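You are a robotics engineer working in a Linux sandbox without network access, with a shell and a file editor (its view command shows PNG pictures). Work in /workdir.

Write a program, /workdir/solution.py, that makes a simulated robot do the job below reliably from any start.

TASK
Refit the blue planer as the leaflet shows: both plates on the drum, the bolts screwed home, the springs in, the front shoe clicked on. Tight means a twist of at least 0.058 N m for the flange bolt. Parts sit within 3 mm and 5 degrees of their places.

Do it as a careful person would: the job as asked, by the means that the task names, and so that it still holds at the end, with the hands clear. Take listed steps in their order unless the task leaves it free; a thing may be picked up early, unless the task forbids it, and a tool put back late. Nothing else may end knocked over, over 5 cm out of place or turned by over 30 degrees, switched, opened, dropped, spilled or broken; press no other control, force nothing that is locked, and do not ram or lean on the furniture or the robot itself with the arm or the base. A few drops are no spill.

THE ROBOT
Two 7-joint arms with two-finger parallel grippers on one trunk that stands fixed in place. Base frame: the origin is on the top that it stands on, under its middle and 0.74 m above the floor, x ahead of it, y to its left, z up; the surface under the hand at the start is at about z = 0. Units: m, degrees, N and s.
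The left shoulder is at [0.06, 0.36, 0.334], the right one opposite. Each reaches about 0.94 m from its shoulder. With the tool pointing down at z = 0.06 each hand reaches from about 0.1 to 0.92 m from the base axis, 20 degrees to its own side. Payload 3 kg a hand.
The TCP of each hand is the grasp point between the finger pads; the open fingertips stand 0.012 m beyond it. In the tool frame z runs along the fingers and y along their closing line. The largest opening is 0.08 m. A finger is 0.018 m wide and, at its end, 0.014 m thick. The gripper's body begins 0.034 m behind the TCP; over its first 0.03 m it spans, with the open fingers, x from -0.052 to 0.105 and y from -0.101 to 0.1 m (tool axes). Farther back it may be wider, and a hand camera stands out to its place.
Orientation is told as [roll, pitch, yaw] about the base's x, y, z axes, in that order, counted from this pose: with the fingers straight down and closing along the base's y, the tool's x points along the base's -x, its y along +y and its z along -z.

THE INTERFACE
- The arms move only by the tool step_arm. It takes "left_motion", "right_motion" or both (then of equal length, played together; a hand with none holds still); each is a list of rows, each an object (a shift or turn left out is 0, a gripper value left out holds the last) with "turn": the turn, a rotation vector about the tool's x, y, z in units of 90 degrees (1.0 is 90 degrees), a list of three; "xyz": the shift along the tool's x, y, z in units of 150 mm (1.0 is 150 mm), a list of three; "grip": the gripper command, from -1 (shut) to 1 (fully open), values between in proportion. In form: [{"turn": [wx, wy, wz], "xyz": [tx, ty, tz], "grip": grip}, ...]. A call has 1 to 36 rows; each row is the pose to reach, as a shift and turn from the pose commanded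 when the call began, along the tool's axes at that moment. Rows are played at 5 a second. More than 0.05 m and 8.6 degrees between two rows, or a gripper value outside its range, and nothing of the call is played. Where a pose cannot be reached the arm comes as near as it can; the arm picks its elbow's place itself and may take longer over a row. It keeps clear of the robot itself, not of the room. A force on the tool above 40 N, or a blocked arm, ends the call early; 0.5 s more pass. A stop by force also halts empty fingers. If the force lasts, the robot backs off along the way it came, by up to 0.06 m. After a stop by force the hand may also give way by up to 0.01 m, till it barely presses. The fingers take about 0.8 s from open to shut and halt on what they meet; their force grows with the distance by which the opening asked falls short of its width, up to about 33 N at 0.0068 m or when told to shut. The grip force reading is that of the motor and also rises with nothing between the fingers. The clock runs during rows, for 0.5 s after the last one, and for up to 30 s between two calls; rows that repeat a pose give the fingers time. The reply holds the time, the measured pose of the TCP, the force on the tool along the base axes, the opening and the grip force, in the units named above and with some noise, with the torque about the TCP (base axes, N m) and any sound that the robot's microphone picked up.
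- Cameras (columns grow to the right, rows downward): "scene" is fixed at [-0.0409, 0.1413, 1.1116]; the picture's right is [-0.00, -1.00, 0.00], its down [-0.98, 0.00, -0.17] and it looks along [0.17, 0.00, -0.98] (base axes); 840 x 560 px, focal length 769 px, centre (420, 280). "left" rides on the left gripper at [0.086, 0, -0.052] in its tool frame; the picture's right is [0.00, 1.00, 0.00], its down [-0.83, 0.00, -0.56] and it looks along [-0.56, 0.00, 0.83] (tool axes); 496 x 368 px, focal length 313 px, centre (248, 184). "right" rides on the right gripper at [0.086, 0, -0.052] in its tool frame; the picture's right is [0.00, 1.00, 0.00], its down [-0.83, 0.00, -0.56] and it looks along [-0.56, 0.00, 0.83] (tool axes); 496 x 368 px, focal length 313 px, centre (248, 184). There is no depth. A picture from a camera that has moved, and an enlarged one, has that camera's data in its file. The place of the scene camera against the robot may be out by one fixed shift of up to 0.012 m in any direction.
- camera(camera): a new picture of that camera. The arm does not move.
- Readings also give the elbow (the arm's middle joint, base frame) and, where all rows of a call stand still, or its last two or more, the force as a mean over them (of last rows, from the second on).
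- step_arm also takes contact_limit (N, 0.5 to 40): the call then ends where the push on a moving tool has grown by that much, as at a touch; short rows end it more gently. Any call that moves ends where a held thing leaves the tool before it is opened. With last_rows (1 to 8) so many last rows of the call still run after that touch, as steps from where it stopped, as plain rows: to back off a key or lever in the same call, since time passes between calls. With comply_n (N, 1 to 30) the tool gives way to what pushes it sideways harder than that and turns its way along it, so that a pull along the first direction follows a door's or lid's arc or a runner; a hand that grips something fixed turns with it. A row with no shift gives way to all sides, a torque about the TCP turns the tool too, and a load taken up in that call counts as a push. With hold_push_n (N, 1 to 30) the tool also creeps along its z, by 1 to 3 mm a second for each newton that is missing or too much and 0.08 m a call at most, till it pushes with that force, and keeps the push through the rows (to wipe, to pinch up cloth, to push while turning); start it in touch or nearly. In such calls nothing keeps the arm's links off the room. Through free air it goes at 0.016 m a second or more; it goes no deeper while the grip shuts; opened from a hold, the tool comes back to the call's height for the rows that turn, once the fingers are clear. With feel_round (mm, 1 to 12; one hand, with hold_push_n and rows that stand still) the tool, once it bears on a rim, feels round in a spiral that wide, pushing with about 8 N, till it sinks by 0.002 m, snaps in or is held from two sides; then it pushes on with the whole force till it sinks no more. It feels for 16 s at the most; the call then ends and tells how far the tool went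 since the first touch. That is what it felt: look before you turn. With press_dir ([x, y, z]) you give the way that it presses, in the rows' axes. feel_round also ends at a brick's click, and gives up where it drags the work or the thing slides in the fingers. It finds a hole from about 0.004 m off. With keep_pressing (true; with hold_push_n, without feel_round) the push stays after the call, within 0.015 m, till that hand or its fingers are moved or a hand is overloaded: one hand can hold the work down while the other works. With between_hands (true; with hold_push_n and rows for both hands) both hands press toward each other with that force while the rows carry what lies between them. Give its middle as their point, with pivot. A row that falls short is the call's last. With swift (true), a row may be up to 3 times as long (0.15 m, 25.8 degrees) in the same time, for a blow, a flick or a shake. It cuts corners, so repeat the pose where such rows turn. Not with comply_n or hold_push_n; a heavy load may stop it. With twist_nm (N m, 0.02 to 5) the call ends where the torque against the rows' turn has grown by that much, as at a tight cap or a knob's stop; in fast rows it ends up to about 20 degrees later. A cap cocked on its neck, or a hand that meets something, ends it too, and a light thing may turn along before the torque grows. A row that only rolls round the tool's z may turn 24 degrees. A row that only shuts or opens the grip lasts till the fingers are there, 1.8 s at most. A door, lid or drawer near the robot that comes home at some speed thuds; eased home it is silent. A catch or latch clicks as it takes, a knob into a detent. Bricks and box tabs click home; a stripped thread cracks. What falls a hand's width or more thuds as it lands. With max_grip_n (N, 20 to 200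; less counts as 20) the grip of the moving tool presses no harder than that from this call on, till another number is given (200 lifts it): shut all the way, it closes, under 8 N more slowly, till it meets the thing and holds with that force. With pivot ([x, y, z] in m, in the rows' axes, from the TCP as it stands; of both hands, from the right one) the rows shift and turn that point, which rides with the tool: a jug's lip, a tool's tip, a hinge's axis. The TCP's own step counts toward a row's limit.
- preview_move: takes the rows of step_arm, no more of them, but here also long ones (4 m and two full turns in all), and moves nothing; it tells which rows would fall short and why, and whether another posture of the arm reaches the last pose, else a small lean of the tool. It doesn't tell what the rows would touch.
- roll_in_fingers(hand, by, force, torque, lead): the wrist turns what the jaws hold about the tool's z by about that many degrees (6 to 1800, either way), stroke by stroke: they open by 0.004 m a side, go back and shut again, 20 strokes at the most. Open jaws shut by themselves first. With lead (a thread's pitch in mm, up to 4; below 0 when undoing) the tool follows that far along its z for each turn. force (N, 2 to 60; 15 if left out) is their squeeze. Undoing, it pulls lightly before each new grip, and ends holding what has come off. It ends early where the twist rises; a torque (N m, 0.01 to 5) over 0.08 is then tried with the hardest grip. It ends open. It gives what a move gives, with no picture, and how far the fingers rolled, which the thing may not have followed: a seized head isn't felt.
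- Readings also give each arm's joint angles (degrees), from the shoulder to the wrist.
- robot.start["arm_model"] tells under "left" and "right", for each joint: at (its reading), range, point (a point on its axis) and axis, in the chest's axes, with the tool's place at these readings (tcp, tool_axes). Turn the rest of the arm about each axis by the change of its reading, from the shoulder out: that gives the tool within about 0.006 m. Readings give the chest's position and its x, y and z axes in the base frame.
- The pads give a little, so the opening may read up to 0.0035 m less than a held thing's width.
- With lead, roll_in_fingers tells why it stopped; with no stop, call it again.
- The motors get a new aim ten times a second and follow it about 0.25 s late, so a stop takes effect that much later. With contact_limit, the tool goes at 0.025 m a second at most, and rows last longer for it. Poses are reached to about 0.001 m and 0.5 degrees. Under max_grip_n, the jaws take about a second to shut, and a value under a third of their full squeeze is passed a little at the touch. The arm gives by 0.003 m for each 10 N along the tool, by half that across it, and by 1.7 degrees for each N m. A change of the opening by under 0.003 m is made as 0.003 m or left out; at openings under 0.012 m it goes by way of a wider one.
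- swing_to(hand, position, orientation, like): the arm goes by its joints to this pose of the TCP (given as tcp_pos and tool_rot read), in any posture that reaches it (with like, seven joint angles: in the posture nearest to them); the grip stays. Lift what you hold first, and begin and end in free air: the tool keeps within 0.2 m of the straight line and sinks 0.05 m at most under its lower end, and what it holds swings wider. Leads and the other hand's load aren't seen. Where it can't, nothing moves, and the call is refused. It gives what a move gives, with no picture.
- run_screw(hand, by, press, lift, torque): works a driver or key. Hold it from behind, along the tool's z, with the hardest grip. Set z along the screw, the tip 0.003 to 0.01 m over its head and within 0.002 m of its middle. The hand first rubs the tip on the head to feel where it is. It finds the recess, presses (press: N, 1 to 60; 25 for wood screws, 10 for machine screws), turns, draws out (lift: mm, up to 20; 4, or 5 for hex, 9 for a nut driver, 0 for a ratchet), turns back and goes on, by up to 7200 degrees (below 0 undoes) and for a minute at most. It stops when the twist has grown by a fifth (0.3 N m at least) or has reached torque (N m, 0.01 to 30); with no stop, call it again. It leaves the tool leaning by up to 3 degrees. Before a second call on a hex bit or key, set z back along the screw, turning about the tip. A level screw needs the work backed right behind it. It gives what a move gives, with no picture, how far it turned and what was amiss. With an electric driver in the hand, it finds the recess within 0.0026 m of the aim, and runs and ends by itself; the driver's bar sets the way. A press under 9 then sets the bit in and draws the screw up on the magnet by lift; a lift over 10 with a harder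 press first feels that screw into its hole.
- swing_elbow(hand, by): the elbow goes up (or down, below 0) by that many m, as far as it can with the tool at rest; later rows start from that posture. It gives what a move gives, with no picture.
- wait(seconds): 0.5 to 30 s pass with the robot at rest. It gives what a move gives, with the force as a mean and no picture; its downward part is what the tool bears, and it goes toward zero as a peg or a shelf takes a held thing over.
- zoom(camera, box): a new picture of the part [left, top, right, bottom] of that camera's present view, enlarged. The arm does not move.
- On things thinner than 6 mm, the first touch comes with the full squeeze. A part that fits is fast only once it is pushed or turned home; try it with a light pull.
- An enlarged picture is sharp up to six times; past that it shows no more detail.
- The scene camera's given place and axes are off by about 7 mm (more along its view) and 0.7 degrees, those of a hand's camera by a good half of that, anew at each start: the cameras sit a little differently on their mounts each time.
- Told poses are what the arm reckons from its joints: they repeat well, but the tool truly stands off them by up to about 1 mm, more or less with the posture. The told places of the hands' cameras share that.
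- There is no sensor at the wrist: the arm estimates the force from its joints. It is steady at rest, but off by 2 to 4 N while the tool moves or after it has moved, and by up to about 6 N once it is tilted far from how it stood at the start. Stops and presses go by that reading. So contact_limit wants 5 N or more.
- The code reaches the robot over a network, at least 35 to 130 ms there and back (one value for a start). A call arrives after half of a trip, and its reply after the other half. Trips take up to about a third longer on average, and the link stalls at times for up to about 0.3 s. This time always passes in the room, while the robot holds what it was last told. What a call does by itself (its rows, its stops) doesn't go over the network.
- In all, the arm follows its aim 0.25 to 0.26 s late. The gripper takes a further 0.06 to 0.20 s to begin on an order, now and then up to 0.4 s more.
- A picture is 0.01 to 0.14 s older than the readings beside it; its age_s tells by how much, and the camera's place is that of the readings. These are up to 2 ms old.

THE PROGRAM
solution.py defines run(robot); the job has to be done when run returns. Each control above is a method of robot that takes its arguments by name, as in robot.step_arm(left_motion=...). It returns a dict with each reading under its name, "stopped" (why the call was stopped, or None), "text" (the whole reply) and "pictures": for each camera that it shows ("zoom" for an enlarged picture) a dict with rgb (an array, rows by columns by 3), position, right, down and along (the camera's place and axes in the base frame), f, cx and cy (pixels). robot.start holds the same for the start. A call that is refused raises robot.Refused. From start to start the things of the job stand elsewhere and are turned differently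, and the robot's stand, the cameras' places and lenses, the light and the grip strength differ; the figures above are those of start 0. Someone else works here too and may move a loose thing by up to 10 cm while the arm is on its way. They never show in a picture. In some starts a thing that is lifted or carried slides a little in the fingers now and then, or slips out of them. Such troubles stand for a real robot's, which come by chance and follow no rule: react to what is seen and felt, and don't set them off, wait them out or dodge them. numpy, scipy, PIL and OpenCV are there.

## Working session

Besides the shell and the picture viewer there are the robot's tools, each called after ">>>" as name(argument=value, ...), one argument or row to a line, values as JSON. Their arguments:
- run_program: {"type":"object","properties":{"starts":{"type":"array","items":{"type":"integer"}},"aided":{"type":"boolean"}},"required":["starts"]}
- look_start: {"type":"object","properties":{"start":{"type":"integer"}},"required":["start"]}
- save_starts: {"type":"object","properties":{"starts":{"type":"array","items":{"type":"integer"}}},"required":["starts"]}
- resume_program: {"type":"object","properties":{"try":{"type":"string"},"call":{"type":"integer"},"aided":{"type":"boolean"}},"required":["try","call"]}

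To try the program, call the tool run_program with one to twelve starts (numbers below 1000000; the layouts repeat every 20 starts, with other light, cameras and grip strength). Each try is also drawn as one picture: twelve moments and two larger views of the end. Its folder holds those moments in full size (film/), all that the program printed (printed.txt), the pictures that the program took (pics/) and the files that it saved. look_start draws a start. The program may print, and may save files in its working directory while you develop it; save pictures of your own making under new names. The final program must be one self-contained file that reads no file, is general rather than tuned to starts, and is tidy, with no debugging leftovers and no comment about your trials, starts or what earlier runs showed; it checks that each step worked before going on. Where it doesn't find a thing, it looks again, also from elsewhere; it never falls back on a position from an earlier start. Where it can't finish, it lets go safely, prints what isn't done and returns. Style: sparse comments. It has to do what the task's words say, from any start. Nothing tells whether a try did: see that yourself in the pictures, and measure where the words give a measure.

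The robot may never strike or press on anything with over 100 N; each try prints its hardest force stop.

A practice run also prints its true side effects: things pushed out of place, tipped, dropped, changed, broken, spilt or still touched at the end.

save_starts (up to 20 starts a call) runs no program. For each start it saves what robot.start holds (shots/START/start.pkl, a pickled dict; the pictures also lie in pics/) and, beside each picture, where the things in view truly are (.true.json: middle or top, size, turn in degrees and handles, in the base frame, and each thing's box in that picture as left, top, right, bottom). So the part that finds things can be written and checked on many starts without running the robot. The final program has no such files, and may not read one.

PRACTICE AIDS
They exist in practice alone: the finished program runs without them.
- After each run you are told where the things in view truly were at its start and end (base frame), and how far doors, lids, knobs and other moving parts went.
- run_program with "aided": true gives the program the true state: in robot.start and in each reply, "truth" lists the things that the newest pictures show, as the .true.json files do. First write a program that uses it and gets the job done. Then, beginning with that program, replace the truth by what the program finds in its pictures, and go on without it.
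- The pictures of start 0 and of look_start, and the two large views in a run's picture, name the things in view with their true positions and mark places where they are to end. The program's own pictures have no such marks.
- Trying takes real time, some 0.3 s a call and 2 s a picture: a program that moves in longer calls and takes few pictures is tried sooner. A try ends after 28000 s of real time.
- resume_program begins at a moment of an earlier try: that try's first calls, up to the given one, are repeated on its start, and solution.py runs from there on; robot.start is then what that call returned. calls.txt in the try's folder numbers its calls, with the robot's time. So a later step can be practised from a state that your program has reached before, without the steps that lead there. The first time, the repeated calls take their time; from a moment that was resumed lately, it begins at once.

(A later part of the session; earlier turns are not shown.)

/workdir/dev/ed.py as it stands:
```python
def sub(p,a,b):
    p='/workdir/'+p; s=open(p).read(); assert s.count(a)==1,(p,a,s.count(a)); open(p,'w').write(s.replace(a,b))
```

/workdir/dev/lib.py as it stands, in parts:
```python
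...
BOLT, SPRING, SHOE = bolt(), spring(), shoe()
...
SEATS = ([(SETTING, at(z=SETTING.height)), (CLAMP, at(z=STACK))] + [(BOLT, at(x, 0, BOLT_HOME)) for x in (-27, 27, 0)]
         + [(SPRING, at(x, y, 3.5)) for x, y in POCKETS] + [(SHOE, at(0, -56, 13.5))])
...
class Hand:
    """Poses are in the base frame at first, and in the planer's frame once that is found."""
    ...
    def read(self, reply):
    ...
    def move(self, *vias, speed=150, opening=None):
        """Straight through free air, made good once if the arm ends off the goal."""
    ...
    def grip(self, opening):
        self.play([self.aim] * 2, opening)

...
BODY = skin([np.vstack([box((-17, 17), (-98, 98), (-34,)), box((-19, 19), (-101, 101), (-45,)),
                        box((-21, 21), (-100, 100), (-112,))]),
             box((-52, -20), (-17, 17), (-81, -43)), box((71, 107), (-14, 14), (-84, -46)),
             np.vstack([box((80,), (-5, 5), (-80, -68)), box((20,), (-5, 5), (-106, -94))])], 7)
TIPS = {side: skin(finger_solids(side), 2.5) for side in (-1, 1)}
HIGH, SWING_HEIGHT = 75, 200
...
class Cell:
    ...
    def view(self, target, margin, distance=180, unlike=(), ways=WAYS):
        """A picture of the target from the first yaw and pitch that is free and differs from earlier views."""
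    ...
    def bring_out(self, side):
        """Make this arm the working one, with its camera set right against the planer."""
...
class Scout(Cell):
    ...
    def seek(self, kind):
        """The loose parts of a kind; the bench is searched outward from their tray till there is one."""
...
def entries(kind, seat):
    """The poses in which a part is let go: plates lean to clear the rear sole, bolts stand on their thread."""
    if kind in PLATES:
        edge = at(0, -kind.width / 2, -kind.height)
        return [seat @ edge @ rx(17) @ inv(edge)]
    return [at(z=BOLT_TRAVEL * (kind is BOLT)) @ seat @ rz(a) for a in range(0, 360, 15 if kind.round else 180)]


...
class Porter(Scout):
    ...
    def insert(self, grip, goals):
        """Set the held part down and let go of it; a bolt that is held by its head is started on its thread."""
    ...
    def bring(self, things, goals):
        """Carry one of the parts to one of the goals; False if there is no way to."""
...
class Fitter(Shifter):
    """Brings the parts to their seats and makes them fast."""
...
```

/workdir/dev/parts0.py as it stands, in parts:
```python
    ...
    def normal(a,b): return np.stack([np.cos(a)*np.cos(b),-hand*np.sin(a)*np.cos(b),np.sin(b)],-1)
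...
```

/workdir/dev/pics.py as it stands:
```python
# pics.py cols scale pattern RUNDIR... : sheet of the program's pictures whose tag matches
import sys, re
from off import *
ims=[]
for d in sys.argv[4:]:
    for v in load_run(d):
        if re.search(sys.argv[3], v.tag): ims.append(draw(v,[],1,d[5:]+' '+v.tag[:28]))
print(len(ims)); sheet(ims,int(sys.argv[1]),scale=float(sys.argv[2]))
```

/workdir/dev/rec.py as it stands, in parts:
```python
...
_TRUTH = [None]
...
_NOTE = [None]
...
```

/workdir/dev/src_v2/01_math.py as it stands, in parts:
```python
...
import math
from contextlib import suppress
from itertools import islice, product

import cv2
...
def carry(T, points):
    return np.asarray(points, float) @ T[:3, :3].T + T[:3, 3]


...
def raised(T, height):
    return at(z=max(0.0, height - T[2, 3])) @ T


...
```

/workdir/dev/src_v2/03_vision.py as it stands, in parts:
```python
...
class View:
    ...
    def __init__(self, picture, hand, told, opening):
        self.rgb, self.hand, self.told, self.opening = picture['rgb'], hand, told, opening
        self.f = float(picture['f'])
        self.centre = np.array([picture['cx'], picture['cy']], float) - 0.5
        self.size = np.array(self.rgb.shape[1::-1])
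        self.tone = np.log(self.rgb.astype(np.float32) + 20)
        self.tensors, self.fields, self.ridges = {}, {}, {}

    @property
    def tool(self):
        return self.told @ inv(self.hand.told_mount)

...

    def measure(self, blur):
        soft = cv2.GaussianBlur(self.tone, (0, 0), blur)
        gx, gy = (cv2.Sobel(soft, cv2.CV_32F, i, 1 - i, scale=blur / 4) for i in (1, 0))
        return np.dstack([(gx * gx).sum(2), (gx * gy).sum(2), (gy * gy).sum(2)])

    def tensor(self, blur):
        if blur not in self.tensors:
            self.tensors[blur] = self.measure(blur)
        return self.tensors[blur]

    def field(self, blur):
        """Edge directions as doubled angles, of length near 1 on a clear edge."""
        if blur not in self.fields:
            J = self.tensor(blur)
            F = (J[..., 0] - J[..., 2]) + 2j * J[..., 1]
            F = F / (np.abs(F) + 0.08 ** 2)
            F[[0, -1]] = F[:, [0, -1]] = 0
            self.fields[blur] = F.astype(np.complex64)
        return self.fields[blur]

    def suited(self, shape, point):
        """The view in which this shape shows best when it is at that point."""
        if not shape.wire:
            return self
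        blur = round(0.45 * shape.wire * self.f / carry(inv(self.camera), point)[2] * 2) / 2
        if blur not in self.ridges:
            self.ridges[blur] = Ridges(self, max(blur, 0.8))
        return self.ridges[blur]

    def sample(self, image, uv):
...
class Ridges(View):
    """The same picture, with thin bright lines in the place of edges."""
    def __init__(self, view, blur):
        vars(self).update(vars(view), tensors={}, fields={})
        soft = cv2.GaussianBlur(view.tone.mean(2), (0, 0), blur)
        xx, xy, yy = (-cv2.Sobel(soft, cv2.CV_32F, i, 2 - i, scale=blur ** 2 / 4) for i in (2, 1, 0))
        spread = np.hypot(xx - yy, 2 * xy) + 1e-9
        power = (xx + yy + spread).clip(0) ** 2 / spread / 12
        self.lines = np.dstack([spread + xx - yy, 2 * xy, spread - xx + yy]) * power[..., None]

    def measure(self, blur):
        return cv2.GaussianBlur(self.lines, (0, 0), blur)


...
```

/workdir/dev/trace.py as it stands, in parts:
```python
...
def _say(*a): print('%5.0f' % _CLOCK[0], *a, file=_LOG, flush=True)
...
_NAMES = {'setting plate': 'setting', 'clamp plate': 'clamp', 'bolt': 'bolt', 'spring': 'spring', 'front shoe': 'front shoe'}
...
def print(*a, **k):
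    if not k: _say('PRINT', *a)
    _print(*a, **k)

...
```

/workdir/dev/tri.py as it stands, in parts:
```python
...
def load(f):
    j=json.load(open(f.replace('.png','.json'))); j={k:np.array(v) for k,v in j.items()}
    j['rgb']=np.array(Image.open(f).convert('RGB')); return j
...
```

```bash
cd /workdir && for n in 4 10; do echo == $n; grep -vE "swing|rebase|bring_out|preview" runs/045_start$n/trace.txt | awk '/left the  /{p=1} p' | cut -c1-200 | head -48; done; grep -B4 -A8 "fell short" runs/045_start1/trace.txt | cut -c1-200
```

```text
== 4
  166    stop: stopped in row 5 (right hand): the held thing left the   at [-131.96  240.28  -88.71] F [-0.1  0.6 -0.7] o 0.0
  166 pick (grip setting plate@[-133.3  240.  -130. ] yaw -0 tilt 0 err [-1.9 -6.3  0.6] tilt 0 tool [-132.7  240.  -120.7    0.    10.    -0. ] o 31.1) RAISED Trouble the right arm was stopped: stopp
  166 PRINT Trying again: the right arm was stopped: stopped in row 5 (right hand): the held thing left the tool; the commanded pose is now the measured one.
  170 recover () -> None  [0s] 
  176 inspect  -> None [0.65] [1s] 
  195 examine  -> clamp plate@[-133.7  188.1 -129.4] yaw 0 tilt 0 err [-0.2 -0.2  0.3] tilt 0 [0.94, 1.4, 0.85] [42s] 
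  220 examine  -> setting plate@[-131.5  245.8 -130.2] yaw 4 tilt 0 err [-0.1 -0.5  0.5] tilt 0 [1.39, 1.15, 0.65] [5s] 
  246 examine  -> bolt@[-112.   109.2 -129.7] yaw -1 tilt 7 err [-0.6 -1.   0. ] tilt 7 [0.58, 1.56] [7s] 
  282 examine  -> bolt@[-117.   144.7 -128.8] yaw 0 tilt 0 err [-0.6 -0.6  0.9] tilt 0 [0.57, 1.54] [7s] 
  319 examine  -> bolt@[-147.   144.5 -128.7] yaw -0 tilt 0 err [-0.6 -0.8  1. ] tilt 0 [0.56, 1.64] [7s] 
  319 scan ([-133.  185. -140.]) -> None  [68s] 
  351 look_again (setting plate@[-131.6  245.8 -130.4] yaw 4 tilt 0 err [-0.2 -0.5  0.3] tilt 0) -> None [1.37, 1.38] [0s] 
  360 pick (grip setting plate@[-131.6  245.8 -130.4] yaw 4 tilt 0 err [  0.8  -0.4 -32.7] tilt 0 tool [-131.   245.9 -121.    -0.4   10.     4.3] o 31.1) -> None  [0s] 
  366 in_hand  -> [ -0.8  -0.1   8.3  -0.  -10.2  -0.3]  [0s] (array([ 0.  , -0.09,  0.13,  0.01, -0.23, -0.3 ]), 1.3681036310539034)
  371    stop: stopped in row 5 (right hand): touch; the commanded pos  at [ 0.29 -3.4  18.99] F [0.1 0.9 0.3] o 22.6
  374 insert  -> None  [0s] 
  383 inspect  -> setting plate@[-0.1  0.6  1. ] yaw -0 tilt 1 err [ 0.5  0.1 -0.2] tilt 0 [1.39] [1s] 
  393 look_again (clamp plate@[-133.8  188.3 -129.4] yaw 0 tilt 0 err [-0.2 -0.3  0.3] tilt 0) -> None [1.25, 1.35] [0s] 
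  401 pick (grip clamp plate@[-133.8  188.3 -129.4] yaw 0 tilt 0 err [ -1.2  -0.3 -30.7] tilt 0 tool [-133.8  188.3 -121.2    0.    -0.     0.1] o 32.6) -> None  [0s] 
  406 in_hand  -> [-0.7 -0.1  6.6  0.2 -0.2  0.2]  [0s] (array([-0.74, -0.06,  0.11,  0.16, -0.16,  0.2 ]), 1.2835283348858861)
  411    stop: stopped in row 7 (right hand): touch; the commanded pos  at [-0.08 -3.46 17.88] F [-0.5  0.2  0.6] o 25.9
  414 insert  -> None  [0s] 
  421 inspect  -> clamp plate@[-0.1  0.3  4.3] yaw 0 tilt 0 err [ 0.2 -0.4  0.1] tilt 0 [1.41] [1s] 
  430 look_again (bolt@[-146.7  145.5 -128.8] yaw -0 tilt 0 err [-0.4 -0.3  0.9] tilt 0) -> None [1.57, 1.62] [0s] 
  439 pick (grip bolt@[-146.7  145.5 -128.8] yaw -0 tilt 0 err [-30.4  -0.3   0.9] tilt 0 tool [-146.7  145.5 -112.7    0.    -0.    -0. ] o 17.0) -> None  [0s] 
  444 in_hand  -> [-0.1 -0.1  7.2 -0.   0.4 -0.1]  [0s] (array([-0.04, -0.05, -0.08, -0.05,  0.36, -0.11]), 1.4624883140421607)
  449    stop: stopped in row 6 (right hand): touch; the commanded pos  at [-27.14  -0.04  25.58] F [-1.1  1.1  0.3] o 8.8
  456 insert  -> None  [0s] 
  463 inspect  -> bolt@[-26.7   0.3   8.3] yaw 29 tilt 0 err [ 0.6 -0.2  0.1] tilt 0 [1.6] [1s] 
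  472 look_again (bolt@[-116.8  145.4 -128.7] yaw 0 tilt 0 err [-0.5 -0.1  1.1] tilt 0) -> None [1.55, 1.55] [0s] 
  480 pick (grip bolt@[-116.8  145.4 -128.7] yaw 0 tilt 0 err [ -0.5  -0.1 -30.9] tilt 1 tool [-116.8  145.4 -112.6   -0.     0.     0. ] o 17.0) -> None  [0s] 
  483    stop: stopped in row 7 (right hand): the held thing left the  ['heard: thud'] at [-98.23 125.87  75.67] F [-1.1  1.8 -1.6] o 0.0
  483 insert  RAISED Trouble the right arm was stopped: stopped in row 7 (right hand): the held thing left the tool; the commanded pose is now the measured one []
  483 PRINT Trying again: the right arm was stopped: stopped in row 7 (right hand): the held thing left the tool; the commanded pose is now the measured one.
  487 recover () -> None  [0s] 
  496 inspect  -> None [0.36] [1s] 
  530 examine  -> bolt@[-117.7  165.8 -132. ] yaw 174 tilt 179 err [-0.4 -0.7  0.8] tilt 180 [0.39, 1.47] [7s] 
  571 examine  -> bolt@[-112.   109.  -129.8] yaw -1 tilt 7 err [-0.7 -1.5 -0. ] tilt 7 [0.56, 1.55] [7s] 
  571 scan ([-133.  185. -140.]) -> None  [14s] 
  592 look_again (bolt@[-111.9  109.5 -129.8] yaw -1 tilt 7 err [-0.6 -1.  -0.1] tilt 7) -> None [1.37, 1.49] [0s] 
  599 pick (grip bolt@[-111.9  109.5 -129.8] yaw -1 tilt 7 err [ -0.6  -0.  -31.1] tilt 5 tool [-112.9  107.6 -113.3    6.5  -19.6   -2.1] o 17.0) -> None  [0s] 
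  610 in_hand  -> [ 1.9 -0.   8.   1.  20.  -0.2]  [0s] (array([ 0.25, -0.05,  0.19,  1.  , -0.  , -0.35]), 1.520052061110312)
  615    stop: stopped in row 6 (right hand): touch; the commanded pos  at [25.93 -0.54 26.35] F [-0.9  0.8 -0.3] o 8.8
  622 insert  -> None  [0s] 
  631 inspect  -> bolt@[27.8  0.2  8.3] yaw 30 tilt 0 err [ 0.7 -0.3  0.1] tilt 0 [1.62] [1s] 
  635 lay  -> None  [151s] 
  635 drag  -> None  [15s] 
  635 PRINT Trying again: there is no way to grip the bolt.
== 10
  406    swing left [ 79. -18.  -5. 137. -19.  59.  84.]
  414 examine  -> spring@[-113.5  -31.8 -137.5] yaw 57 tilt 0 err [-1.3 -0.6  0.5] tilt 0 [2.2] [3s] 
  414 scan ([-133.  -55. -140.]) -> None  [11s] 
  443 look_again (spring@[-151.5  -31.4 -137.5] yaw 117 tilt 0 err [-1.3 -0.2  0.5] tilt 0) -> None [1.52, 1.87] [0s] 
  448 pick (grip spring@[-151.5  -31.4 -137.5] yaw 117 tilt 0 err [-1.3 -0.2  0.5] tilt 0 tool [-151.4  -30.3 -123.6   -8.3    8.3   27.3] o 21.0) RAISED Trouble the left arm fell short []
  448 PRINT Trying again: the left arm fell short.
  454 recover () -> None  [0s] 
  454 bring_out (left) -> None  [0s] 
  462 inspect  -> None [0.58] [1s] 
  481 examine  -> front shoe@[-132.6  -90.1 -128.5] yaw 180 tilt 0 err [-1.5  0.1 -1.5] tilt 0 [0.34, 0.28, 1.77] [5s] 
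  501 examine  -> spring@[-113.8  -31.4 -137.5] yaw 57 tilt 0 err [-1.5 -0.3  0.5] tilt 0 [2.17] [3s] 
  524 examine  -> spring@[-151.5  -31.5 -137.5] yaw 118 tilt 0 err [-1.3 -0.3  0.5] tilt 0 [2.04] [3s] 
  524 scan ([-133.  -55. -140.]) -> None  [11s] 
  543 look_again (spring@[-151.8  -31.7 -137.5] yaw 116 tilt 0 err [-1.5 -0.4  0.5] tilt 0) -> None [1.97, 2.04] [0s] 
```

```bash
cd /workdir && grep -vE "swing|rebase|bring_out|preview" runs/045_start10/trace.txt | awk '$1>330' | cut -c1-190 | head -36; echo; grep -vE "swing|rebase|bring_out|preview|scan|examine  -> None" runs/045_start11/trace.txt | awk '$1>1900' | cut -c1-170 | grep -vE "examine.*(bolt|plate)" | head -90
```

```text
  370 examine  -> front shoe@[-132.9  -88.2 -128.3] yaw 1 tilt 0 err [ 0.3 -0.4 -1.2] tilt 0 [0.37, 0.29, 1.75] [5s] 
  396 examine  -> spring@[-151.9  -31.1 -137.5] yaw 59 tilt 0 err [ 0.1 -1.3  0.5] tilt 0 [2.13] [3s] 
  415 examine  -> spring@[-113.8  -31.  -137.5] yaw -61 tilt 0 err [ 0.2 -1.2  0.6] tilt 0 [2.23] [3s] 
  415 scan ([-133.  -55. -140.]) -> None  [12s] 
  433 look_again (spring@[-152.   -31.1 -137.5] yaw 58 tilt 0 err [ 0.  -1.4  0.5] tilt 0) -> None [1.92, 2.05] [0s] 
  441    stop: stopped in row 5 (left hand): the held thing left the t  at [-153.51  -29.26  -91.57] F [ 0.   0.7 -0.8] o 0.0
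  441 pick (grip spring@[-152.   -31.1 -137.5] yaw 58 tilt 0 err [-3.   2.6 -0.5] tilt 67 tool [-153.8  -29.3 -123.5   -4.    -9.5  -45.8] o 21.0) RAISED Trouble the left arm was stopped: st
  441 PRINT Trying again: the left arm was stopped: stopped in row 5 (left hand): the held thing left the tool; the commanded pose is now the measured one.
  444 recover () -> None  [0s] 
  452 inspect  -> None [0.63] [1s] 
  469 examine  -> front shoe@[-132.8  -88.  -128. ] yaw 1 tilt 0 err [ 0.3 -0.2 -0.9] tilt 0 [0.36, 0.32, 1.74] [6s] 
  513 examine  -> spring@[-150.3  -33.2 -138.5] yaw -82 tilt 95 err [-1.3  0.5 -1.4] tilt 67 [1.56] [4s] 
  540 examine  -> spring@[-113.9  -30.9 -137.5] yaw -62 tilt 0 err [ 0.1 -1.1  0.6] tilt 0 [2.24] [3s] 
  540 scan ([-133.  -55. -140.]) -> None  [12s] 
  572 look_again (spring@[-114.   -30.9 -137.5] yaw -61 tilt 0 err [-0.  -1.1  0.6] tilt 0) -> None [1.87, 2.15] [0s] 
  580 pick (grip spring@[-114.   -30.9 -137.5] yaw -61 tilt 0 err [  1.   -0.  -32.4] tilt 8 tool [-114.9  -29.7 -123.5   -8.8  -19.   -15.4] o 21.0) -> None  [0s] 
  589 in_hand  -> [ 1.1 -0.1  5.8  7.3 18.  44.5]  [0s] (array([ 0.22, -0.05,  0.17, -0.1 , -1.09, -0.02]), 1.054377080854228)
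  594    stop: stopped in row 6 (left hand): touch; the commanded pose  at [-22.22 -55.79  16.54] F [0.7 0.4 1. ] o 12.9
  599    stop: stopped in row 2 (left hand): it sank and bears again,   at [-20.12 -55.09  11.04] F [1.1 1.1 1.1] o 12.5
  603 insert  -> None  [0s] 
  609 inspect  -> spring@[-23.1 -55.3  -3.3] yaw 119 tilt 1 err [-0.4 -1.2  1.8] tilt 0 [2.17] [1s] 
  612 lay  -> None  [286s] 
  612 drag  -> None  [0s] 
  612 PRINT Trying again: there is no way to grip the spring.
  645 recover () -> None  [0s] 
  670 inspect  -> None [0.58] [1s] 
  686 examine  -> front shoe@[-133.1  -88.7 -128.2] yaw -0 tilt 0 err [ 0.5 -0.6 -1. ] tilt 0 [0.21, 0.43, 1.83] [7s] 
  708 examine  -> spring@[-145.5  -34.2 -145.1] yaw 120 tilt 89 err [ 4.  -0.1 -8. ] tilt 67 [1.46] [3s] 
  708 scan ([-133.  -55. -140.]) -> None  [10s] 
  708 lay  -> None  [291s] 
  708 drag  -> None  [0s] 
  708 PRINT Trying again: there is no way to grip the spring.
  741 recover () -> None  [0s] 
  770 inspect  -> None [0.73] [1s] 
  784 examine  -> front shoe@[-132.7  -88.3 -128.1] yaw -0 tilt 0 err [ 0.2 -0.6 -1. ] tilt 0 [0.43, 0.31, 1.74] [6s] 
  809 examine  -> spring@[-149.2  -34.6 -135.3] yaw 125 tilt 87 err [-0.5 -1.   1.7] tilt 67 [1.5] [3s] 

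 1954 drag  -> None  [0s] 
 1954 PRINT Trying again: there is no way to grip the clamp plate.
 1966 recover () -> None  [0s] 
 1966 PRINT the clamp plate could not be fitted
 2075 look_again (bolt@[-115.3  145.  -129.8] yaw -0 tilt 0 err [ 0.5 -0.4  0.4] tilt 0) -> None [1.51, 1.56] [0s] 
 2082 pick (grip bolt@[-115.3  145.  -129.8] yaw -0 tilt 0 err [15.5 23.6  0.4] tilt 0 tool [-115.3  145.  -113.7   -0.     0.     8.8] o 17.0) -> None  [0s] 
 2086 in_hand  -> [-0.2 -0.1  7.4  0.1 -0.  -0. ]  [0s] (array([-0.2 , -0.07,  0.11,  0.05, -0.04, -0.03]), 0.9591641785954549)
 2091    stop: stopped in row 7 (right hand): touch; the commanded pos  at [-26.96  -0.23  24.29] F [-1.6  0.9  2.1] o 9.0
 2097 insert  -> None  [0s] 
 2104 inspect  -> bolt@[-26.6  -0.1   8.1] yaw 31 tilt 1 err [ 0.5 -0.3  0.3] tilt 0 [1.48] [1s] 
 2111 look_again (bolt@[-145.5  145.3 -129.8] yaw -0 tilt 0 err [ 0.4 -0.2  0.4] tilt 0) -> None [1.64, 1.62] [0s] 
 2118 pick (grip bolt@[-145.5  145.3 -129.8] yaw -0 tilt 0 err [-14.6  23.9   0.4] tilt 0 tool [-145.5  145.3 -113.7    0.     0.    -9.1] o 17.0) -> None  [0s] 
 2122 in_hand  -> [ 0.3  0.   7.4  0.2 -0.8 -0.2]  [0s] (array([ 0.23,  0.01,  0.13,  0.15, -0.75, -0.18]), 0.6407547505448273)
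 2127    stop: stopped in row 6 (right hand): touch; the commanded pos  at [27.04 -0.15 26.3 ] F [0.  2.9 1. ] o 9.0
 2133 insert  -> None  [0s] 
 2140 inspect  -> bolt@[27.1 -0.1  8.5] yaw 30 tilt 1 err [ 0.4 -0.3  0.6] tilt 0 [1.6] [1s] 
 2148 look_again (bolt@[-130.5  121.1 -129.8] yaw -0 tilt 0 err [ 0.5 -0.3  0.4] tilt 0) -> None [1.37, 1.53] [0s] 
 2155 pick (grip bolt@[-130.5  121.1 -129.8] yaw -0 tilt 0 err [  0.5  -0.3 -31.6] tilt 0 tool [-130.5  121.1 -113.7    0.     0.    -0.2] o 17.0) -> None  [0s] 
 2159 in_hand  -> [ 0.5 -0.   7.6  0.2  0.2 -0.1]  [0s] (array([ 0.47, -0.01,  0.3 ,  0.17,  0.23, -0.07]), 1.3144527862734066)
 2163    stop: stopped in row 6 (right hand): touch; the commanded pos  at [ 0.33  0.07 25.88] F [-0.4  1.5  2. ] o 9.0
 2170 insert  -> None  [0s] 
 2176 inspect  -> bolt@[0.1 0.1 8.9] yaw 30 tilt 1 err [ 0.4 -0.2  1. ] tilt 0 [1.51] [1s] 
 2227 examine  -> spring@[-151.9  -31.6 -137.5] yaw 58 tilt 0 err [-1.  -0.7  0.3] tilt 0 [2.08] [3s] 
 2244 examine  -> spring@[-113.6  -31.3 -137.5] yaw -179 tilt 0 err [-0.7 -0.5  0.3] tilt 0 [2.21] [3s] 
 2255 look_again (spring@[-152.   -31.4 -137.5] yaw 59 tilt 0 err [-1.1 -0.6  0.3] tilt 0) -> None [1.85, 2.02] [0s] 
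 2262 pick (grip spring@[-152.   -31.4 -137.5] yaw 59 tilt 0 err [ -1.1  -0.6 -31.7] tilt 0 tool [-152.   -31.4 -124.     0.    -0.    -1.7] o 21.0) -> None  [0s] 
 2266 in_hand  -> [  0.5   0.    5.5   0.3  -0.8 -60. ]  [0s] (array([ 0.39,  0.03,  0.5 , -0.12, -0.84,  0.02]), 1.155046530025915)
 2275 insert  -> None  [0s] 
 2281 inspect  -> spring@[-20.7 -57.   -4.1] yaw -0 tilt 1 err [-0.8 -0.1  0.6] tilt 0 [2.05] [1s] 
 2289 look_again (spring@[-113.6  -31.5 -137.5] yaw -177 tilt 0 err [-0.8 -0.7  0.2] tilt 0) -> None [1.48, 1.91] [0s] 
 2296 pick (grip spring@[-113.6  -31.5 -137.5] yaw -177 tilt 0 err [  0.2  -0.7 -31.8] tilt 1 tool [-116.2  -31.6 -123.5    0.1  -10.     1.2] o 21.0) -> None  [0s] 
 2300 in_hand  -> [  -1.6   -0.     5.8  -15.1    0.  -179.3]  [0s] (array([-0.07, -0.01, -0.05,  0.02, -0.4 ,  0.04]), 0.4622308111042839)
 2304    stop: stopped in row 5 (left hand): touch; the commanded pose  at [ 19.21 -55.8   17.73] F [-1.4 -0.8  0.6] o 12.8
 2312    stop: stopped in row 2 (left hand): it sank and bears again,   at [ 18.01 -54.5   17.52] F [-1.5  0.6  0.1] o 12.8
 2312 insert  RAISED Trouble the spring did not go in []
 2312 PRINT Trying again: the spring did not go in.
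 2320    stop: stopped in row 9 (left hand): touch; the commanded pose  at [-115.45  -31.9  -120.21] F [-1.8 -2.2  0.7] o 12.8
 2324 recover () -> None  [0s] 
 2331 inspect  -> None [0.61] [1s] 
 2349 examine  -> spring@[-111.6  -31.4 -137.5] yaw 118 tilt 0 err [ 0.9 -0.7 -1.8] tilt 21 [1.77] [3s] 
 2359 look_again (spring@[-111.8  -31.5 -137.5] yaw 118 tilt 0 err [ 0.8 -0.7 -1.8] tilt 21) -> None [1.21, 1.56] [0s] 
 2366 pick (grip spring@[-111.8  -31.5 -137.5] yaw 118 tilt 0 err [  0.8  -0.7 -35.8] tilt 31 tool [-112.6  -32.2 -123.6    4.5  -10.8  -17.2] o 21.0) -> None  [0s] 
 2370 in_hand  -> [   0.5   -0.1    5.5  -11.7    4.8 -134.6]  [0s] (array([ 0.09, -0.06,  0.03, -0.02, -0.05,  0.01]), 0.5270944719351871)
 2374    stop: stopped in row 7 (left hand): touch; the commanded pose  at [ 21.68 -56.4   12.14] F [-1.8  0.2  0.7] o 12.2
 2378 insert  -> None  [0s] 
 2384 inspect  -> None [0.96] [1s] 
 2384 PRINT Trying again: the spring is not home.
 2388 recover () -> None  [0s] 
 2393 inspect  -> None [1.0] [1s] 
 2419 examine  -> front shoe@[ -60.6 -255.2 -135.4] yaw 126 tilt 0 err [-1.7 -0.3 -0.7] tilt 0 [0.34, 0.29, 1.69] [6s] 
 2584 PRINT Trying again: no spring was found.
 2588 recover () -> None  [0s] 
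 2596 inspect  -> None [0.92] [1s] 
 2624 examine  -> front shoe@[ -60.5 -255.2 -135.7] yaw 126 tilt 0 err [-1.6 -0.4 -1. ] tilt 0 [0.34, 0.34, 1.7] [6s] 
 2793 PRINT Trying again: no spring was found.
 2796 recover () -> None  [0s] 
 2796 PRINT the spring could not be fitted
 2823 examine  -> front shoe@[ -60.6 -255.1 -135.6] yaw 126 tilt 0 err [-1.7 -0.3 -0.9] tilt 0 [0.34, 0.34, 1.69] [6s] 
 2835 look_again (front shoe@[ -60.3 -255.3 -135.6] yaw 126 tilt 0 err [-1.4 -0.5 -0.8] tilt 0) -> None [1.9, 1.77] [0s] 
 2842 pick (grip front shoe@[ -60.3 -255.3 -135.6] yaw 126 tilt 0 err [ -1.4  -0.5 -32.8] tilt 0 tool [ -60.3 -255.3 -112.1    0.     0.   -53.7] o 65.0) -> None  [0s] 
 2847 in_hand  -> [   0.2    0.     7.     0.4    0.1 -179.8]  [0s] (array([ 0.23,  0.01,  0.03,  0.05, -0.27,  0.17]), 1.8823986165665112)
 2851    stop: stopped in row 5 (left hand): touch; the commanded pose  at [ -0.13 -57.35  46.43] F [-2.8 -0.5  2.5] o 57.3
 2864    stop: stopped in row 2 (left hand): it sank and bears again,   at [ -8.23 -54.35  41.43] F [-2.5  0.   2.5] o 57.3
 2864 insert  RAISED Trouble the front shoe did not go in []
 2864 PRINT Trying again: the front shoe did not go in.
 2868    stop: stopped in row 7 (left hand): the held thing left the t ['heard: thud'] at [ -41.27 -179.73   74.65] F [-2.4 -0.1  2. ] o 0.0
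 2868 recover () -> None  [0s] 
 2874 inspect  -> None [0.82] [1s] 
 2901 examine  -> front shoe@[ -42.3 -177.3 -138.7] yaw -29 tilt 41 err [-1.5 -0.4 -0.9] tilt 42 [0.39, 0.39, 1.63] [7s] 
 2901 rock  -> None  [0s] 
 2925 look_again (front shoe@[ -42.3 -177.1 -138.5] yaw -29 tilt 42 err [-1.5 -0.1 -0.7] tilt 42) -> None [1.75, 1.68] [0s] 
 2930    stop: stopped in row 5 (left hand): touch; the commanded pose  at [ -36.87 -165.34  -94.18] F [-1.3 -0.8  2.6] o 0.0
 2932 drag  -> [ -42.3 -189.1 -138.5]  [1s] 
 2959 examine  -> front shoe@[ -41.7 -192.3 -138.4] yaw -29 tilt 42 err [-0.8 -0.3 -0.6] tilt 42 [0.25, 0.38, 1.62] [6s] 
 2959 rock  -> None  [3s] 
 2983 look_again (front shoe@[ -41.8 -192.4 -138.3] yaw -29 tilt 42 err [-0.9 -0.4 -0.5] tilt 42) -> None [1.71, 1.65] [0s] 
 2987    stop: stopped in row 5 (left hand): touch; the commanded pose  at [ -32.27 -183.52  -94.32] F [0.2 1.  2.4] o 0.0
 2990 drag  -> [ -53.8 -192.4 -138.3]  [1s] 
 3006 examine  -> front shoe@[ -55.5 -192.7 -138.2] yaw -29 tilt 42 err [-0.6  0.3 -0.4] tilt 42 [0.34, 0.34, 1.68] [6s] 
 3017 look_again (front shoe@[ -55.6 -192.9 -138.2] yaw -29 tilt 42 err [-0.7  0.1 -0.4] tilt 42) -> None [1.67, 1.68] [0s] 
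 3026    stop: stopped in row 3 (left hand): touch; the commanded pose  at [ -48.3  -184.25 -104.23] F [-1.4 -0.1  3.2] o 23.0
 3026 rock  -> [ -50.2 -183.1 -135.5]  [1s] 
 3050 examine  -> front shoe@[ -49.6 -183.  -135.4] yaw 151 tilt 0 err [-0.7  0.  -0.6] tilt 0 [0.29, 0.25, 1.74] [5s] 
 3070 look_again (front shoe@[ -49.4 -182.9 -135.4] yaw 151 tilt 0 err [-0.6  0.1 -0.6] tilt 0) -> None [1.84, 1.77] [0s] 
 3078 pick (grip front shoe@[ -49.4 -182.9 -135.4] yaw 151 tilt 0 err [ -0.6   0.1 -32.6] tilt 0 tool [ -37.1 -189.6 -112.9    0.     0.   -28.7] o 65.0) -> None  [0s] 
 3082 in_hand  -> [ 13.9  -0.    5.4   0.2  -0.5 180. ]  [0s] (array([-0.09, -0.02, -0.62,  0.33,  0.11, -0.02]), 1.8064784444788973)
 3086    stop: stopped in row 5 (left hand): touch; the commanded pose  at [ 13.92 -56.14  45.17] F [-2.2 -0.7  0.7] o 57.6
 3094    stop: stopped in row 2 (left hand): it sank and bears again,   at [  8.32 -54.94  36.87] F [-1.4  0.2  0.5] o 57.6
 3094 insert  RAISED Trouble the front shoe did not go in []
 3094 PRINT Trying again: the front shoe did not go in.
```

```bash
cd /workdir && cat dev/off.py && python3 dev/pics.py 8 0.4 "^in_hand" runs/045_start1 runs/045_start2 runs/045_start3 runs/045_start4 runs/045_start5 runs/045_start10 runs/045_start11; for n in 1 2 3 4 5 10 11; do grep in_hand runs/045_start$n/trace.txt | awk '{printf "%.2f ", substr($NF,1,5)}'; echo; done
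```

```text
import sys; sys.path.insert(0,'/workdir/dev')
from lib import *
import lib, pickle, glob, json, time, os
from PIL import Image, ImageDraw
np.set_printoptions(precision=2, suppress=True, linewidth=160)
class FakeHand:
    def __init__(s, side): s.side, s.mount, s.told_mount = side, MOUNT, MOUNT
def load_run(d, shared=True):
    meta = pickle.load(open(d + '/views.pkl', 'rb'))
    fs = [f for f in sorted(glob.glob(d + '/pics/*.png')) if not os.path.basename(f).startswith('000_') and 'scene' not in f]
    hands = {s: FakeHand(s) for s in ('left', 'right')}
    out = []
    for m, f in zip(meta, fs):
        pic = json.load(open(f[:-4] + '.json')); pic['rgb'] = np.array(Image.open(f).convert('RGB'))
        h = hands[m['side']] if shared else FakeHand(m['side'])
        h.mount, h.told_mount, h.planer, h.base = m['mount'], m.get('told_mount', MOUNT), m.get('planer'), m.get('base')
        v = View(pic, h, m.get('told', m['tool'] @ MOUNT), m['opening']); v.tag, v.file, v.meta, v.note = m['tag'], f, m, m.get('note')
        out.append(v)
    return out
def draw(v, items, k=1, text=None):
    im = cv2.resize(v.rgb, None, fx=k, fy=k, interpolation=cv2.INTER_CUBIC)
    for shape, T, col in items:
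        _, uv, _, _ = v.edges(shape, inv(v.camera) @ T, v.fingers() if shape not in getattr(lib,'PADS',{}).values() else [])
        for u in (uv + 0.5) * k - 0.5: cv2.circle(im, (int(round(u[0])), int(round(u[1]))), 0 if k < 2 else 1, col, -1)
    if text: cv2.putText(im, text, (4, 14), 0, 0.45, (255, 255, 0), 1)
    return im
def sheet(ims, cols, out='/workdir/view/a.png', scale=1.0):
    ims = [cv2.resize(i, None, fx=scale, fy=scale, interpolation=cv2.INTER_AREA) if scale != 1 else i for i in ims]
    h, w = max(i.shape[0] for i in ims), max(i.shape[1] for i in ims)
    S = np.zeros((h * -(-len(ims) // cols), w * cols, 3), np.uint8)
    for j, i in enumerate(ims): S[j // cols * h:j // cols * h + i.shape[0], j % cols * w:j % cols * w + i.shape[1]] = i
    Image.fromarray(S).save(out)
0
1.40 0.40 0.89 0.58 1.52 2.03 1.84 1.94 
1.39 1.32 1.45 1.52 1.51 1.37 0.35 1.91 
1.34 1.22 1.57 1.49 1.52 0.57 0.96 1.87 
1.37 1.28 1.46 1.52 1.13 1.10 1.87 
1.35 1.23 0.98 1.37 1.47 0.70 1.26 1.75 
1.40 1.30 1.03 1.34 0.91 1.05 1.91 
0.96 0.64 1.31 1.16 0.46 0.53 1.88 1.81 Traceback (most recent call last):
  File "/workdir/dev/pics.py", line 8, in <module>
    print(len(ims)); sheet(ims,int(sys.argv[1]),scale=float(sys.argv[2]))
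                     ~~~~~^^^^^^^^^^^^^^^^^^^^^^^^^^^^^^^^^^^^^^^^^^^^^^^
  File "/workdir/dev/off.py", line 29, in sheet
    h, w = max(i.shape[0] for i in ims), max(i.shape[1] for i in ims)
           ~~~^^^^^^^^^^^^^^^^^^^^^^^^^
ValueError: max() iterable argument is empty
```

View /workdir/view/a.png

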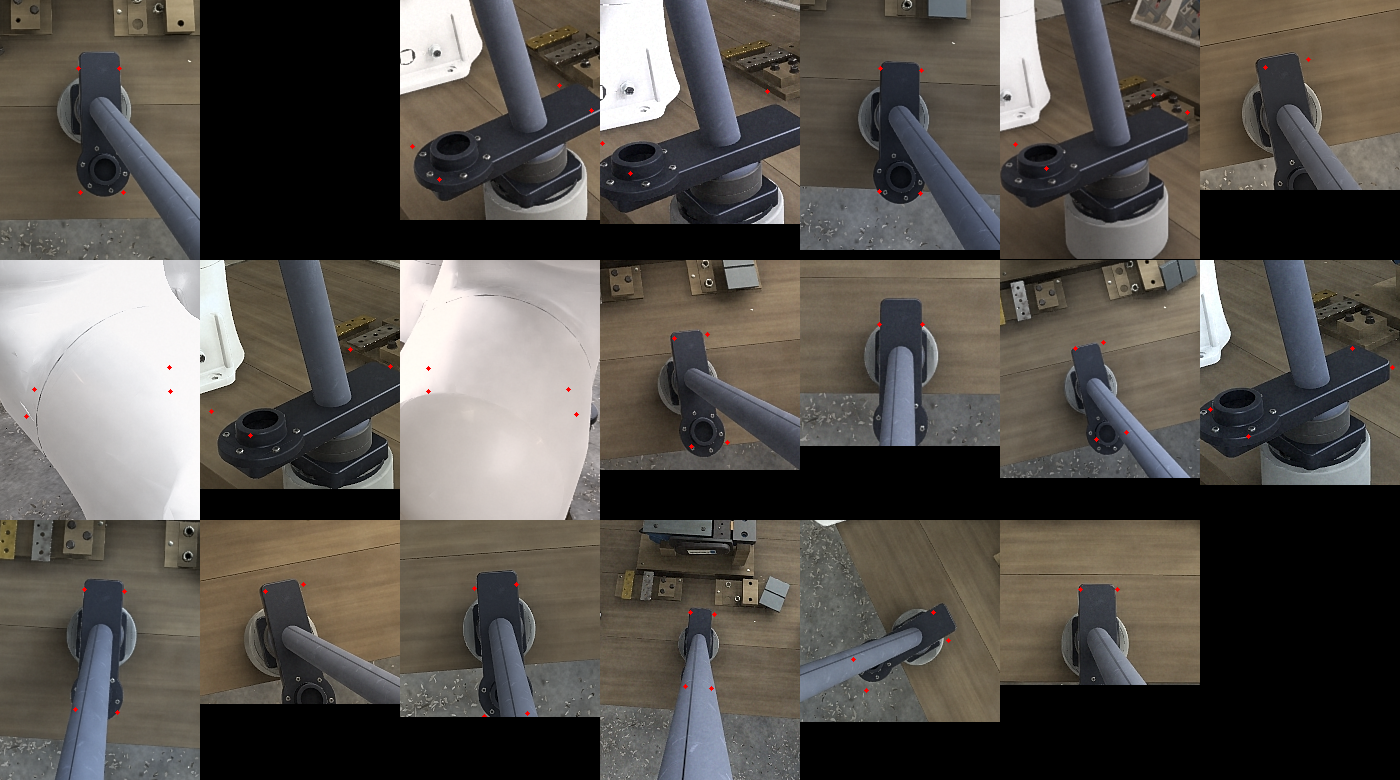

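```bash
cd /workdir && python3 dev/pics.py 8 0.42 "in_hand" runs/045_start1 runs/045_start2 runs/045_start3 runs/045_start5 runs/045_start10 runs/045_start11
```

```text
47
```

View /workdir/view/a.png

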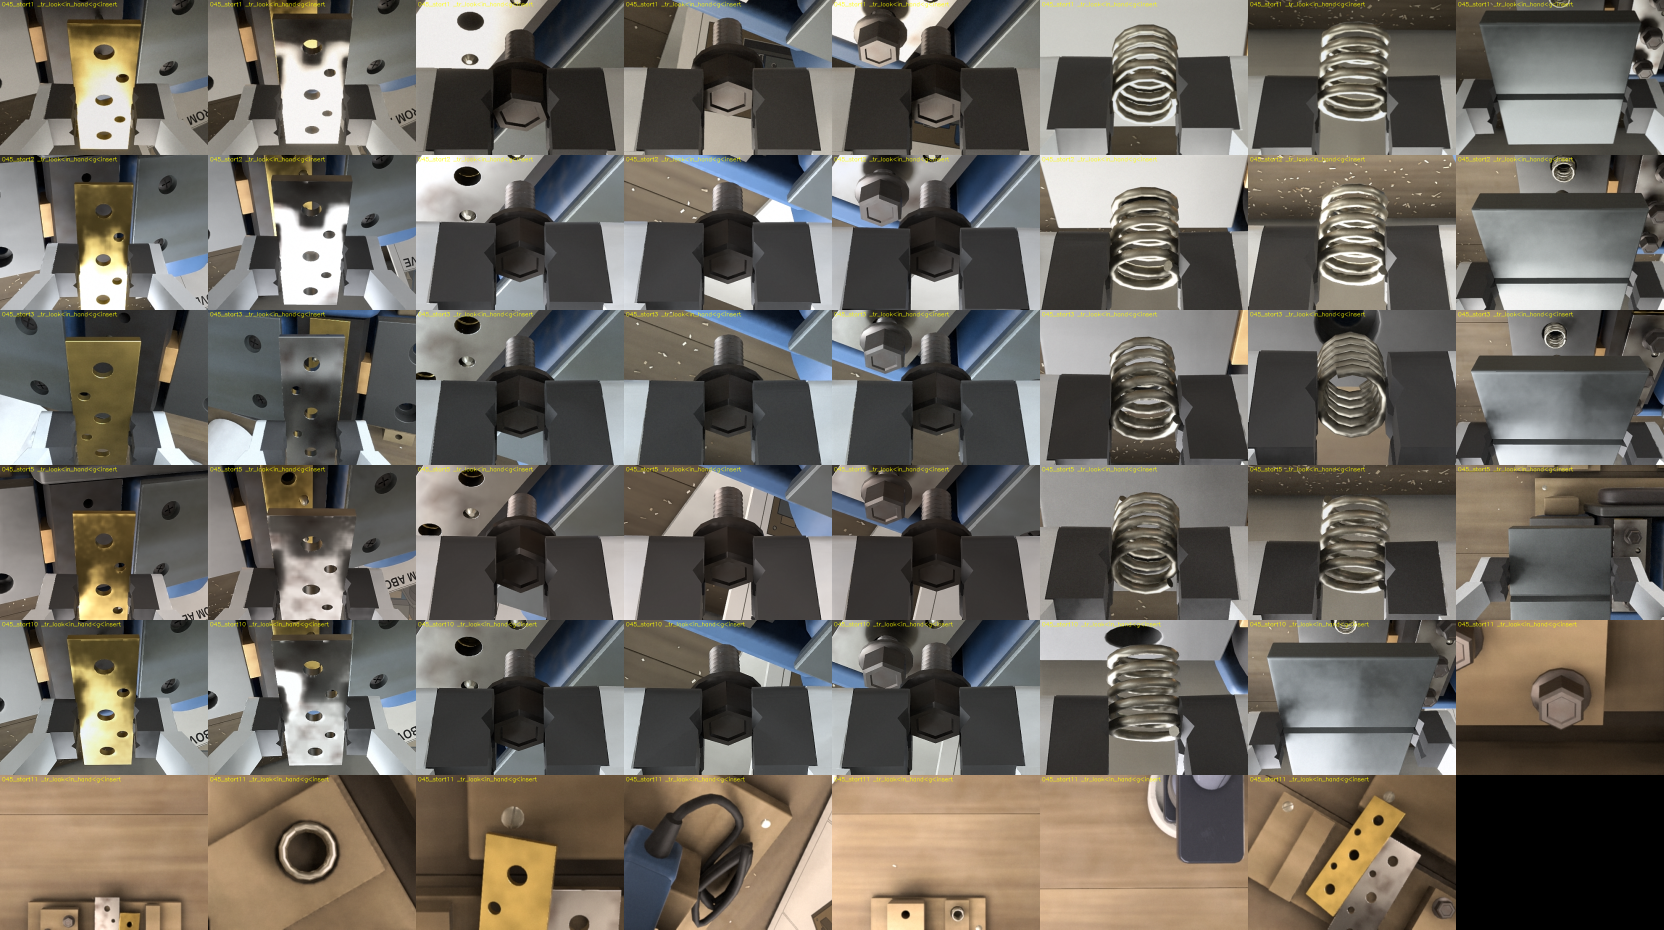

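```bash
cd /workdir
python3 - <<'E'
import resource,time,sys
t=time.time(); sys.path.insert(0,'dev')
import numpy, cv2, scipy.optimize, scipy.spatial
print(resource.getrusage(0).ru_maxrss/1e3)
from off import *
print(resource.getrusage(0).ru_maxrss/1e3, time.time()-t)
m=pickle.load(open('runs/045_start10/views.pkl','rb'))
print([t for t in m[-1]['truth']][:3] if m[-1]['truth'] else None)
print(len(BODY),len(TIPS[1]),len(SPRING.shape.planes),len(SPRING.shape.points),len(BOLT.shape.points),len(BOLT.shape.planes))
E
ls runs/045_start11/pics | tail -4; ls runs/045_start11/pics | wc -l
```

```text
91.28
105.92 1.0233018398284912
[{'name': 'setting plate', 'centre': [0.327, -0.04, 0.153], 'size': [0.024, 0.079, 0.002], 'yaw': -90.0, 'tilt': 0, 'foot_top_z': [0.152, 0.154]}, {'name': 'drum clamp plate', 'centre': [0.327, -0.04, 0.156], 'size': [0.027, 0.079, 0.004], 'yaw': -90.0, 'tilt': 0, 'foot_top_z': [0.154, 0.158]}, {'name': 'shoe spring', 'centre': [0.178, -0.075, 0.015], 'size': [0.014, 0.014, 0.017], 'yaw': -38.0, 'tilt': 67, 'foot_top_z': [0.004, 0.027]}]
1371 740 480 180 660 54
995_zoom.json
995_zoom.png
999_zoom.json
999_zoom.png
850
```

```bash
cd /workdir && python3 - <<'E'
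import sys; sys.path.insert(0,'dev')
from ed import sub
sub('src/01_math.py','from contextlib import suppress\n','from contextlib import suppress\nfrom functools import lru_cache\n')
sub('src/03_vision.py','''        self.tensors, self.fields, self.ridges = {}, {}, {}
''','')
sub('src/03_vision.py','''    def measure(self, blur):
        soft = cv2.GaussianBlur(self.tone''','''    @lru_cache(12)
    def tensor(self, blur):
        soft = cv2.GaussianBlur(self.tone''')
sub('src/03_vision.py','''    def tensor(self, blur):
        if blur not in self.tensors:
            self.tensors[blur] = self.measure(blur)
        return self.tensors[blur]

    def field(self, blur):
        """Edge directions as doubled angles, of length near 1 on a clear edge."""
        if blur not in self.fields:
            J = self.tensor(blur)
            F = (J[..., 0] - J[..., 2]) + 2j * J[..., 1]
            F = F / (np.abs(F) + 0.08 ** 2)
            F[[0, -1]] = F[:, [0, -1]] = 0
            self.fields[blur] = F.astype(np.complex64)
        return self.fields[blur]
''','''    @lru_cache(20)
    def field(self, blur):
        """Edge directions as doubled angles, of length near 1 on a clear edge."""
        J = self.tensor(blur)
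        F = (J[..., 0] - J[..., 2]) + 2j * J[..., 1]
        F = F / (np.abs(F) + 0.08 ** 2)
        F[[0, -1]] = F[:, [0, -1]] = 0
        return F.astype(np.complex64)

    @lru_cache(6)
    def ridges(self, blur):
        return Ridges(self, blur)
''')
sub('src/03_vision.py','''        if blur not in self.ridges:
            self.ridges[blur] = Ridges(self, max(blur, 0.8))
        return self.ridges[blur]
''','''        return self.ridges(max(blur, 0.8))
''')
sub('src/03_vision.py','vars(self).update(vars(view), tensors={}, fields={})','vars(self).update(vars(view))')
sub('src/03_vision.py','''    def measure(self, blur):
        return cv2.GaussianBlur(self.lines''','''    @lru_cache(8)
    def tensor(self, blur):
        return cv2.GaussianBlur(self.lines''')
sub('dev/off.py',"sorted(glob.glob(d + '/pics/*.png'))","sorted(glob.glob(d + '/pics/*.png'), key=lambda f: int(os.path.basename(f).split('_')[0]))")
E
cat > dev/drops.py <<'E'


# lets go of a carried part at a random row: _DROP[0] = rows still to carry
_DROP = [None]
_RNG = [None]
_play = Hand.play
def _dropping_play(self, path, opening=None, **options):
    k = _DROP[0]
    if k is None or not _DROP[1].taken is not None or options or opening is not None: return _play(self, path, opening, **options)
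    if k >= len(path):
        _DROP[0] -= len(path); return _play(self, path, opening, **options)
    _DROP[0] = None
    part = (path + path[-1:] * 3)[:k + 3]
    rows = self.rows(part)
    for r in rows[self.side + '_motion'][k:]: r['grip'] = float(np.clip((self.opening + 9) / 40 - 1, -1, 1))
    self.read(self.robot.step_arm(**rows)); self.aim = self.tool
    _say('DROPPED near', path[k][:3, 3])
    self.grip(0)
    self.stopped = 'the held thing left the tool (test)'
    return False
Hand.play = _dropping_play
def _arm_drop(cell, lo=2, hi=22):
    if _RNG[0] is None: _RNG[0] = np.random.default_rng(int(abs(cell.hand.q).sum() * 10) + _SEED)
    _DROP[:] = [int(_RNG[0].integers(lo, hi)), cell]
_SEED = 0
E
cat > dev/x5.py <<'E'
def _truths(c, kind):
    return [(carry(c.hand.linkage.base, np.array(t['centre']) * 1000), t) for t in _TRUTH[0] or [] if _NAMES[kind.name] in t['name']]
def run(robot):
    c = Fitter(robot)
    gone = []
    for kind, seat in SEATS:
        try:
            c.bring_out('left' if kind in (SPRING, SHOE) else 'right')
            things = c.seek(kind)
            _arm_drop(c)
            try:
                if not c.bring(things, entries(kind, seat)):
                    _say('NOWAY'); c.things.remove(things[0]); continue
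                _say('NOT DROPPED'); continue
            except Trouble as t:
                _say('trouble', t); _DROP[0] = None
                if 'left the' not in str(t):
                    if c.taken is None: c.things = [t for t in c.things if t is not things[0]]
                    c.hand.grip(max(c.hand.opening, 10) + 5); c.taken = None; continue
            c.taken = None; c.hand.aim = c.hand.tool
            where = c.hand.tool[:3, 3]
            for spot in ([where[0], where[1], -140], [-150, where[1], -140], [0, -160, -140], [60, where[1], -140]):
                try: c.view(np.array(spot), 130, 380)
                except NoWay: continue
                new = [(p, t) for p, t in _truths(c, kind) if all(np.linalg.norm(p - q) > 5 for q in gone + [o.middle for o in c.things if o.kind is kind])]
                if new: break
            else:
                _say('LANDED', kind.name, 'unseen'); continue
            p, t = new[0]; gone.append(p)
            _say('LANDED', kind.name, p.round(), 'tilt', t['tilt'], 'yaw', t['yaw'], 'foot', t['foot_top_z'], 'from', where.round())
            _NOTE[0] = dict(kind=kind.name, p=p, t=t, known=[(o.kind.name, o.pose) for o in c.things])
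            aim = p + _RNG[0].normal(0, 1.5, 3); m = 19 if kind.round else 55
            views = []
            with suppress(NoWay):
                c.view(aim + [*_RNG[0].uniform(-30, 30, 2), 0], 90, 320)
                for _ in range(3): views.append(c.view(aim, m, unlike=views))
            _NOTE[0] = None
        except (Trouble, robot.Refused) as t:
            _say('TROUBLE', t); _NOTE[0] = None
    c.hand.move(raised(c.hand.aim, SWING_HEIGHT))
E
dev/build.sh dev/rec.py dev/trace.py dev/drops.py dev/x5.py; python3 -c "import solution"; rm -f trace.txt
```

```text
(no output)
```

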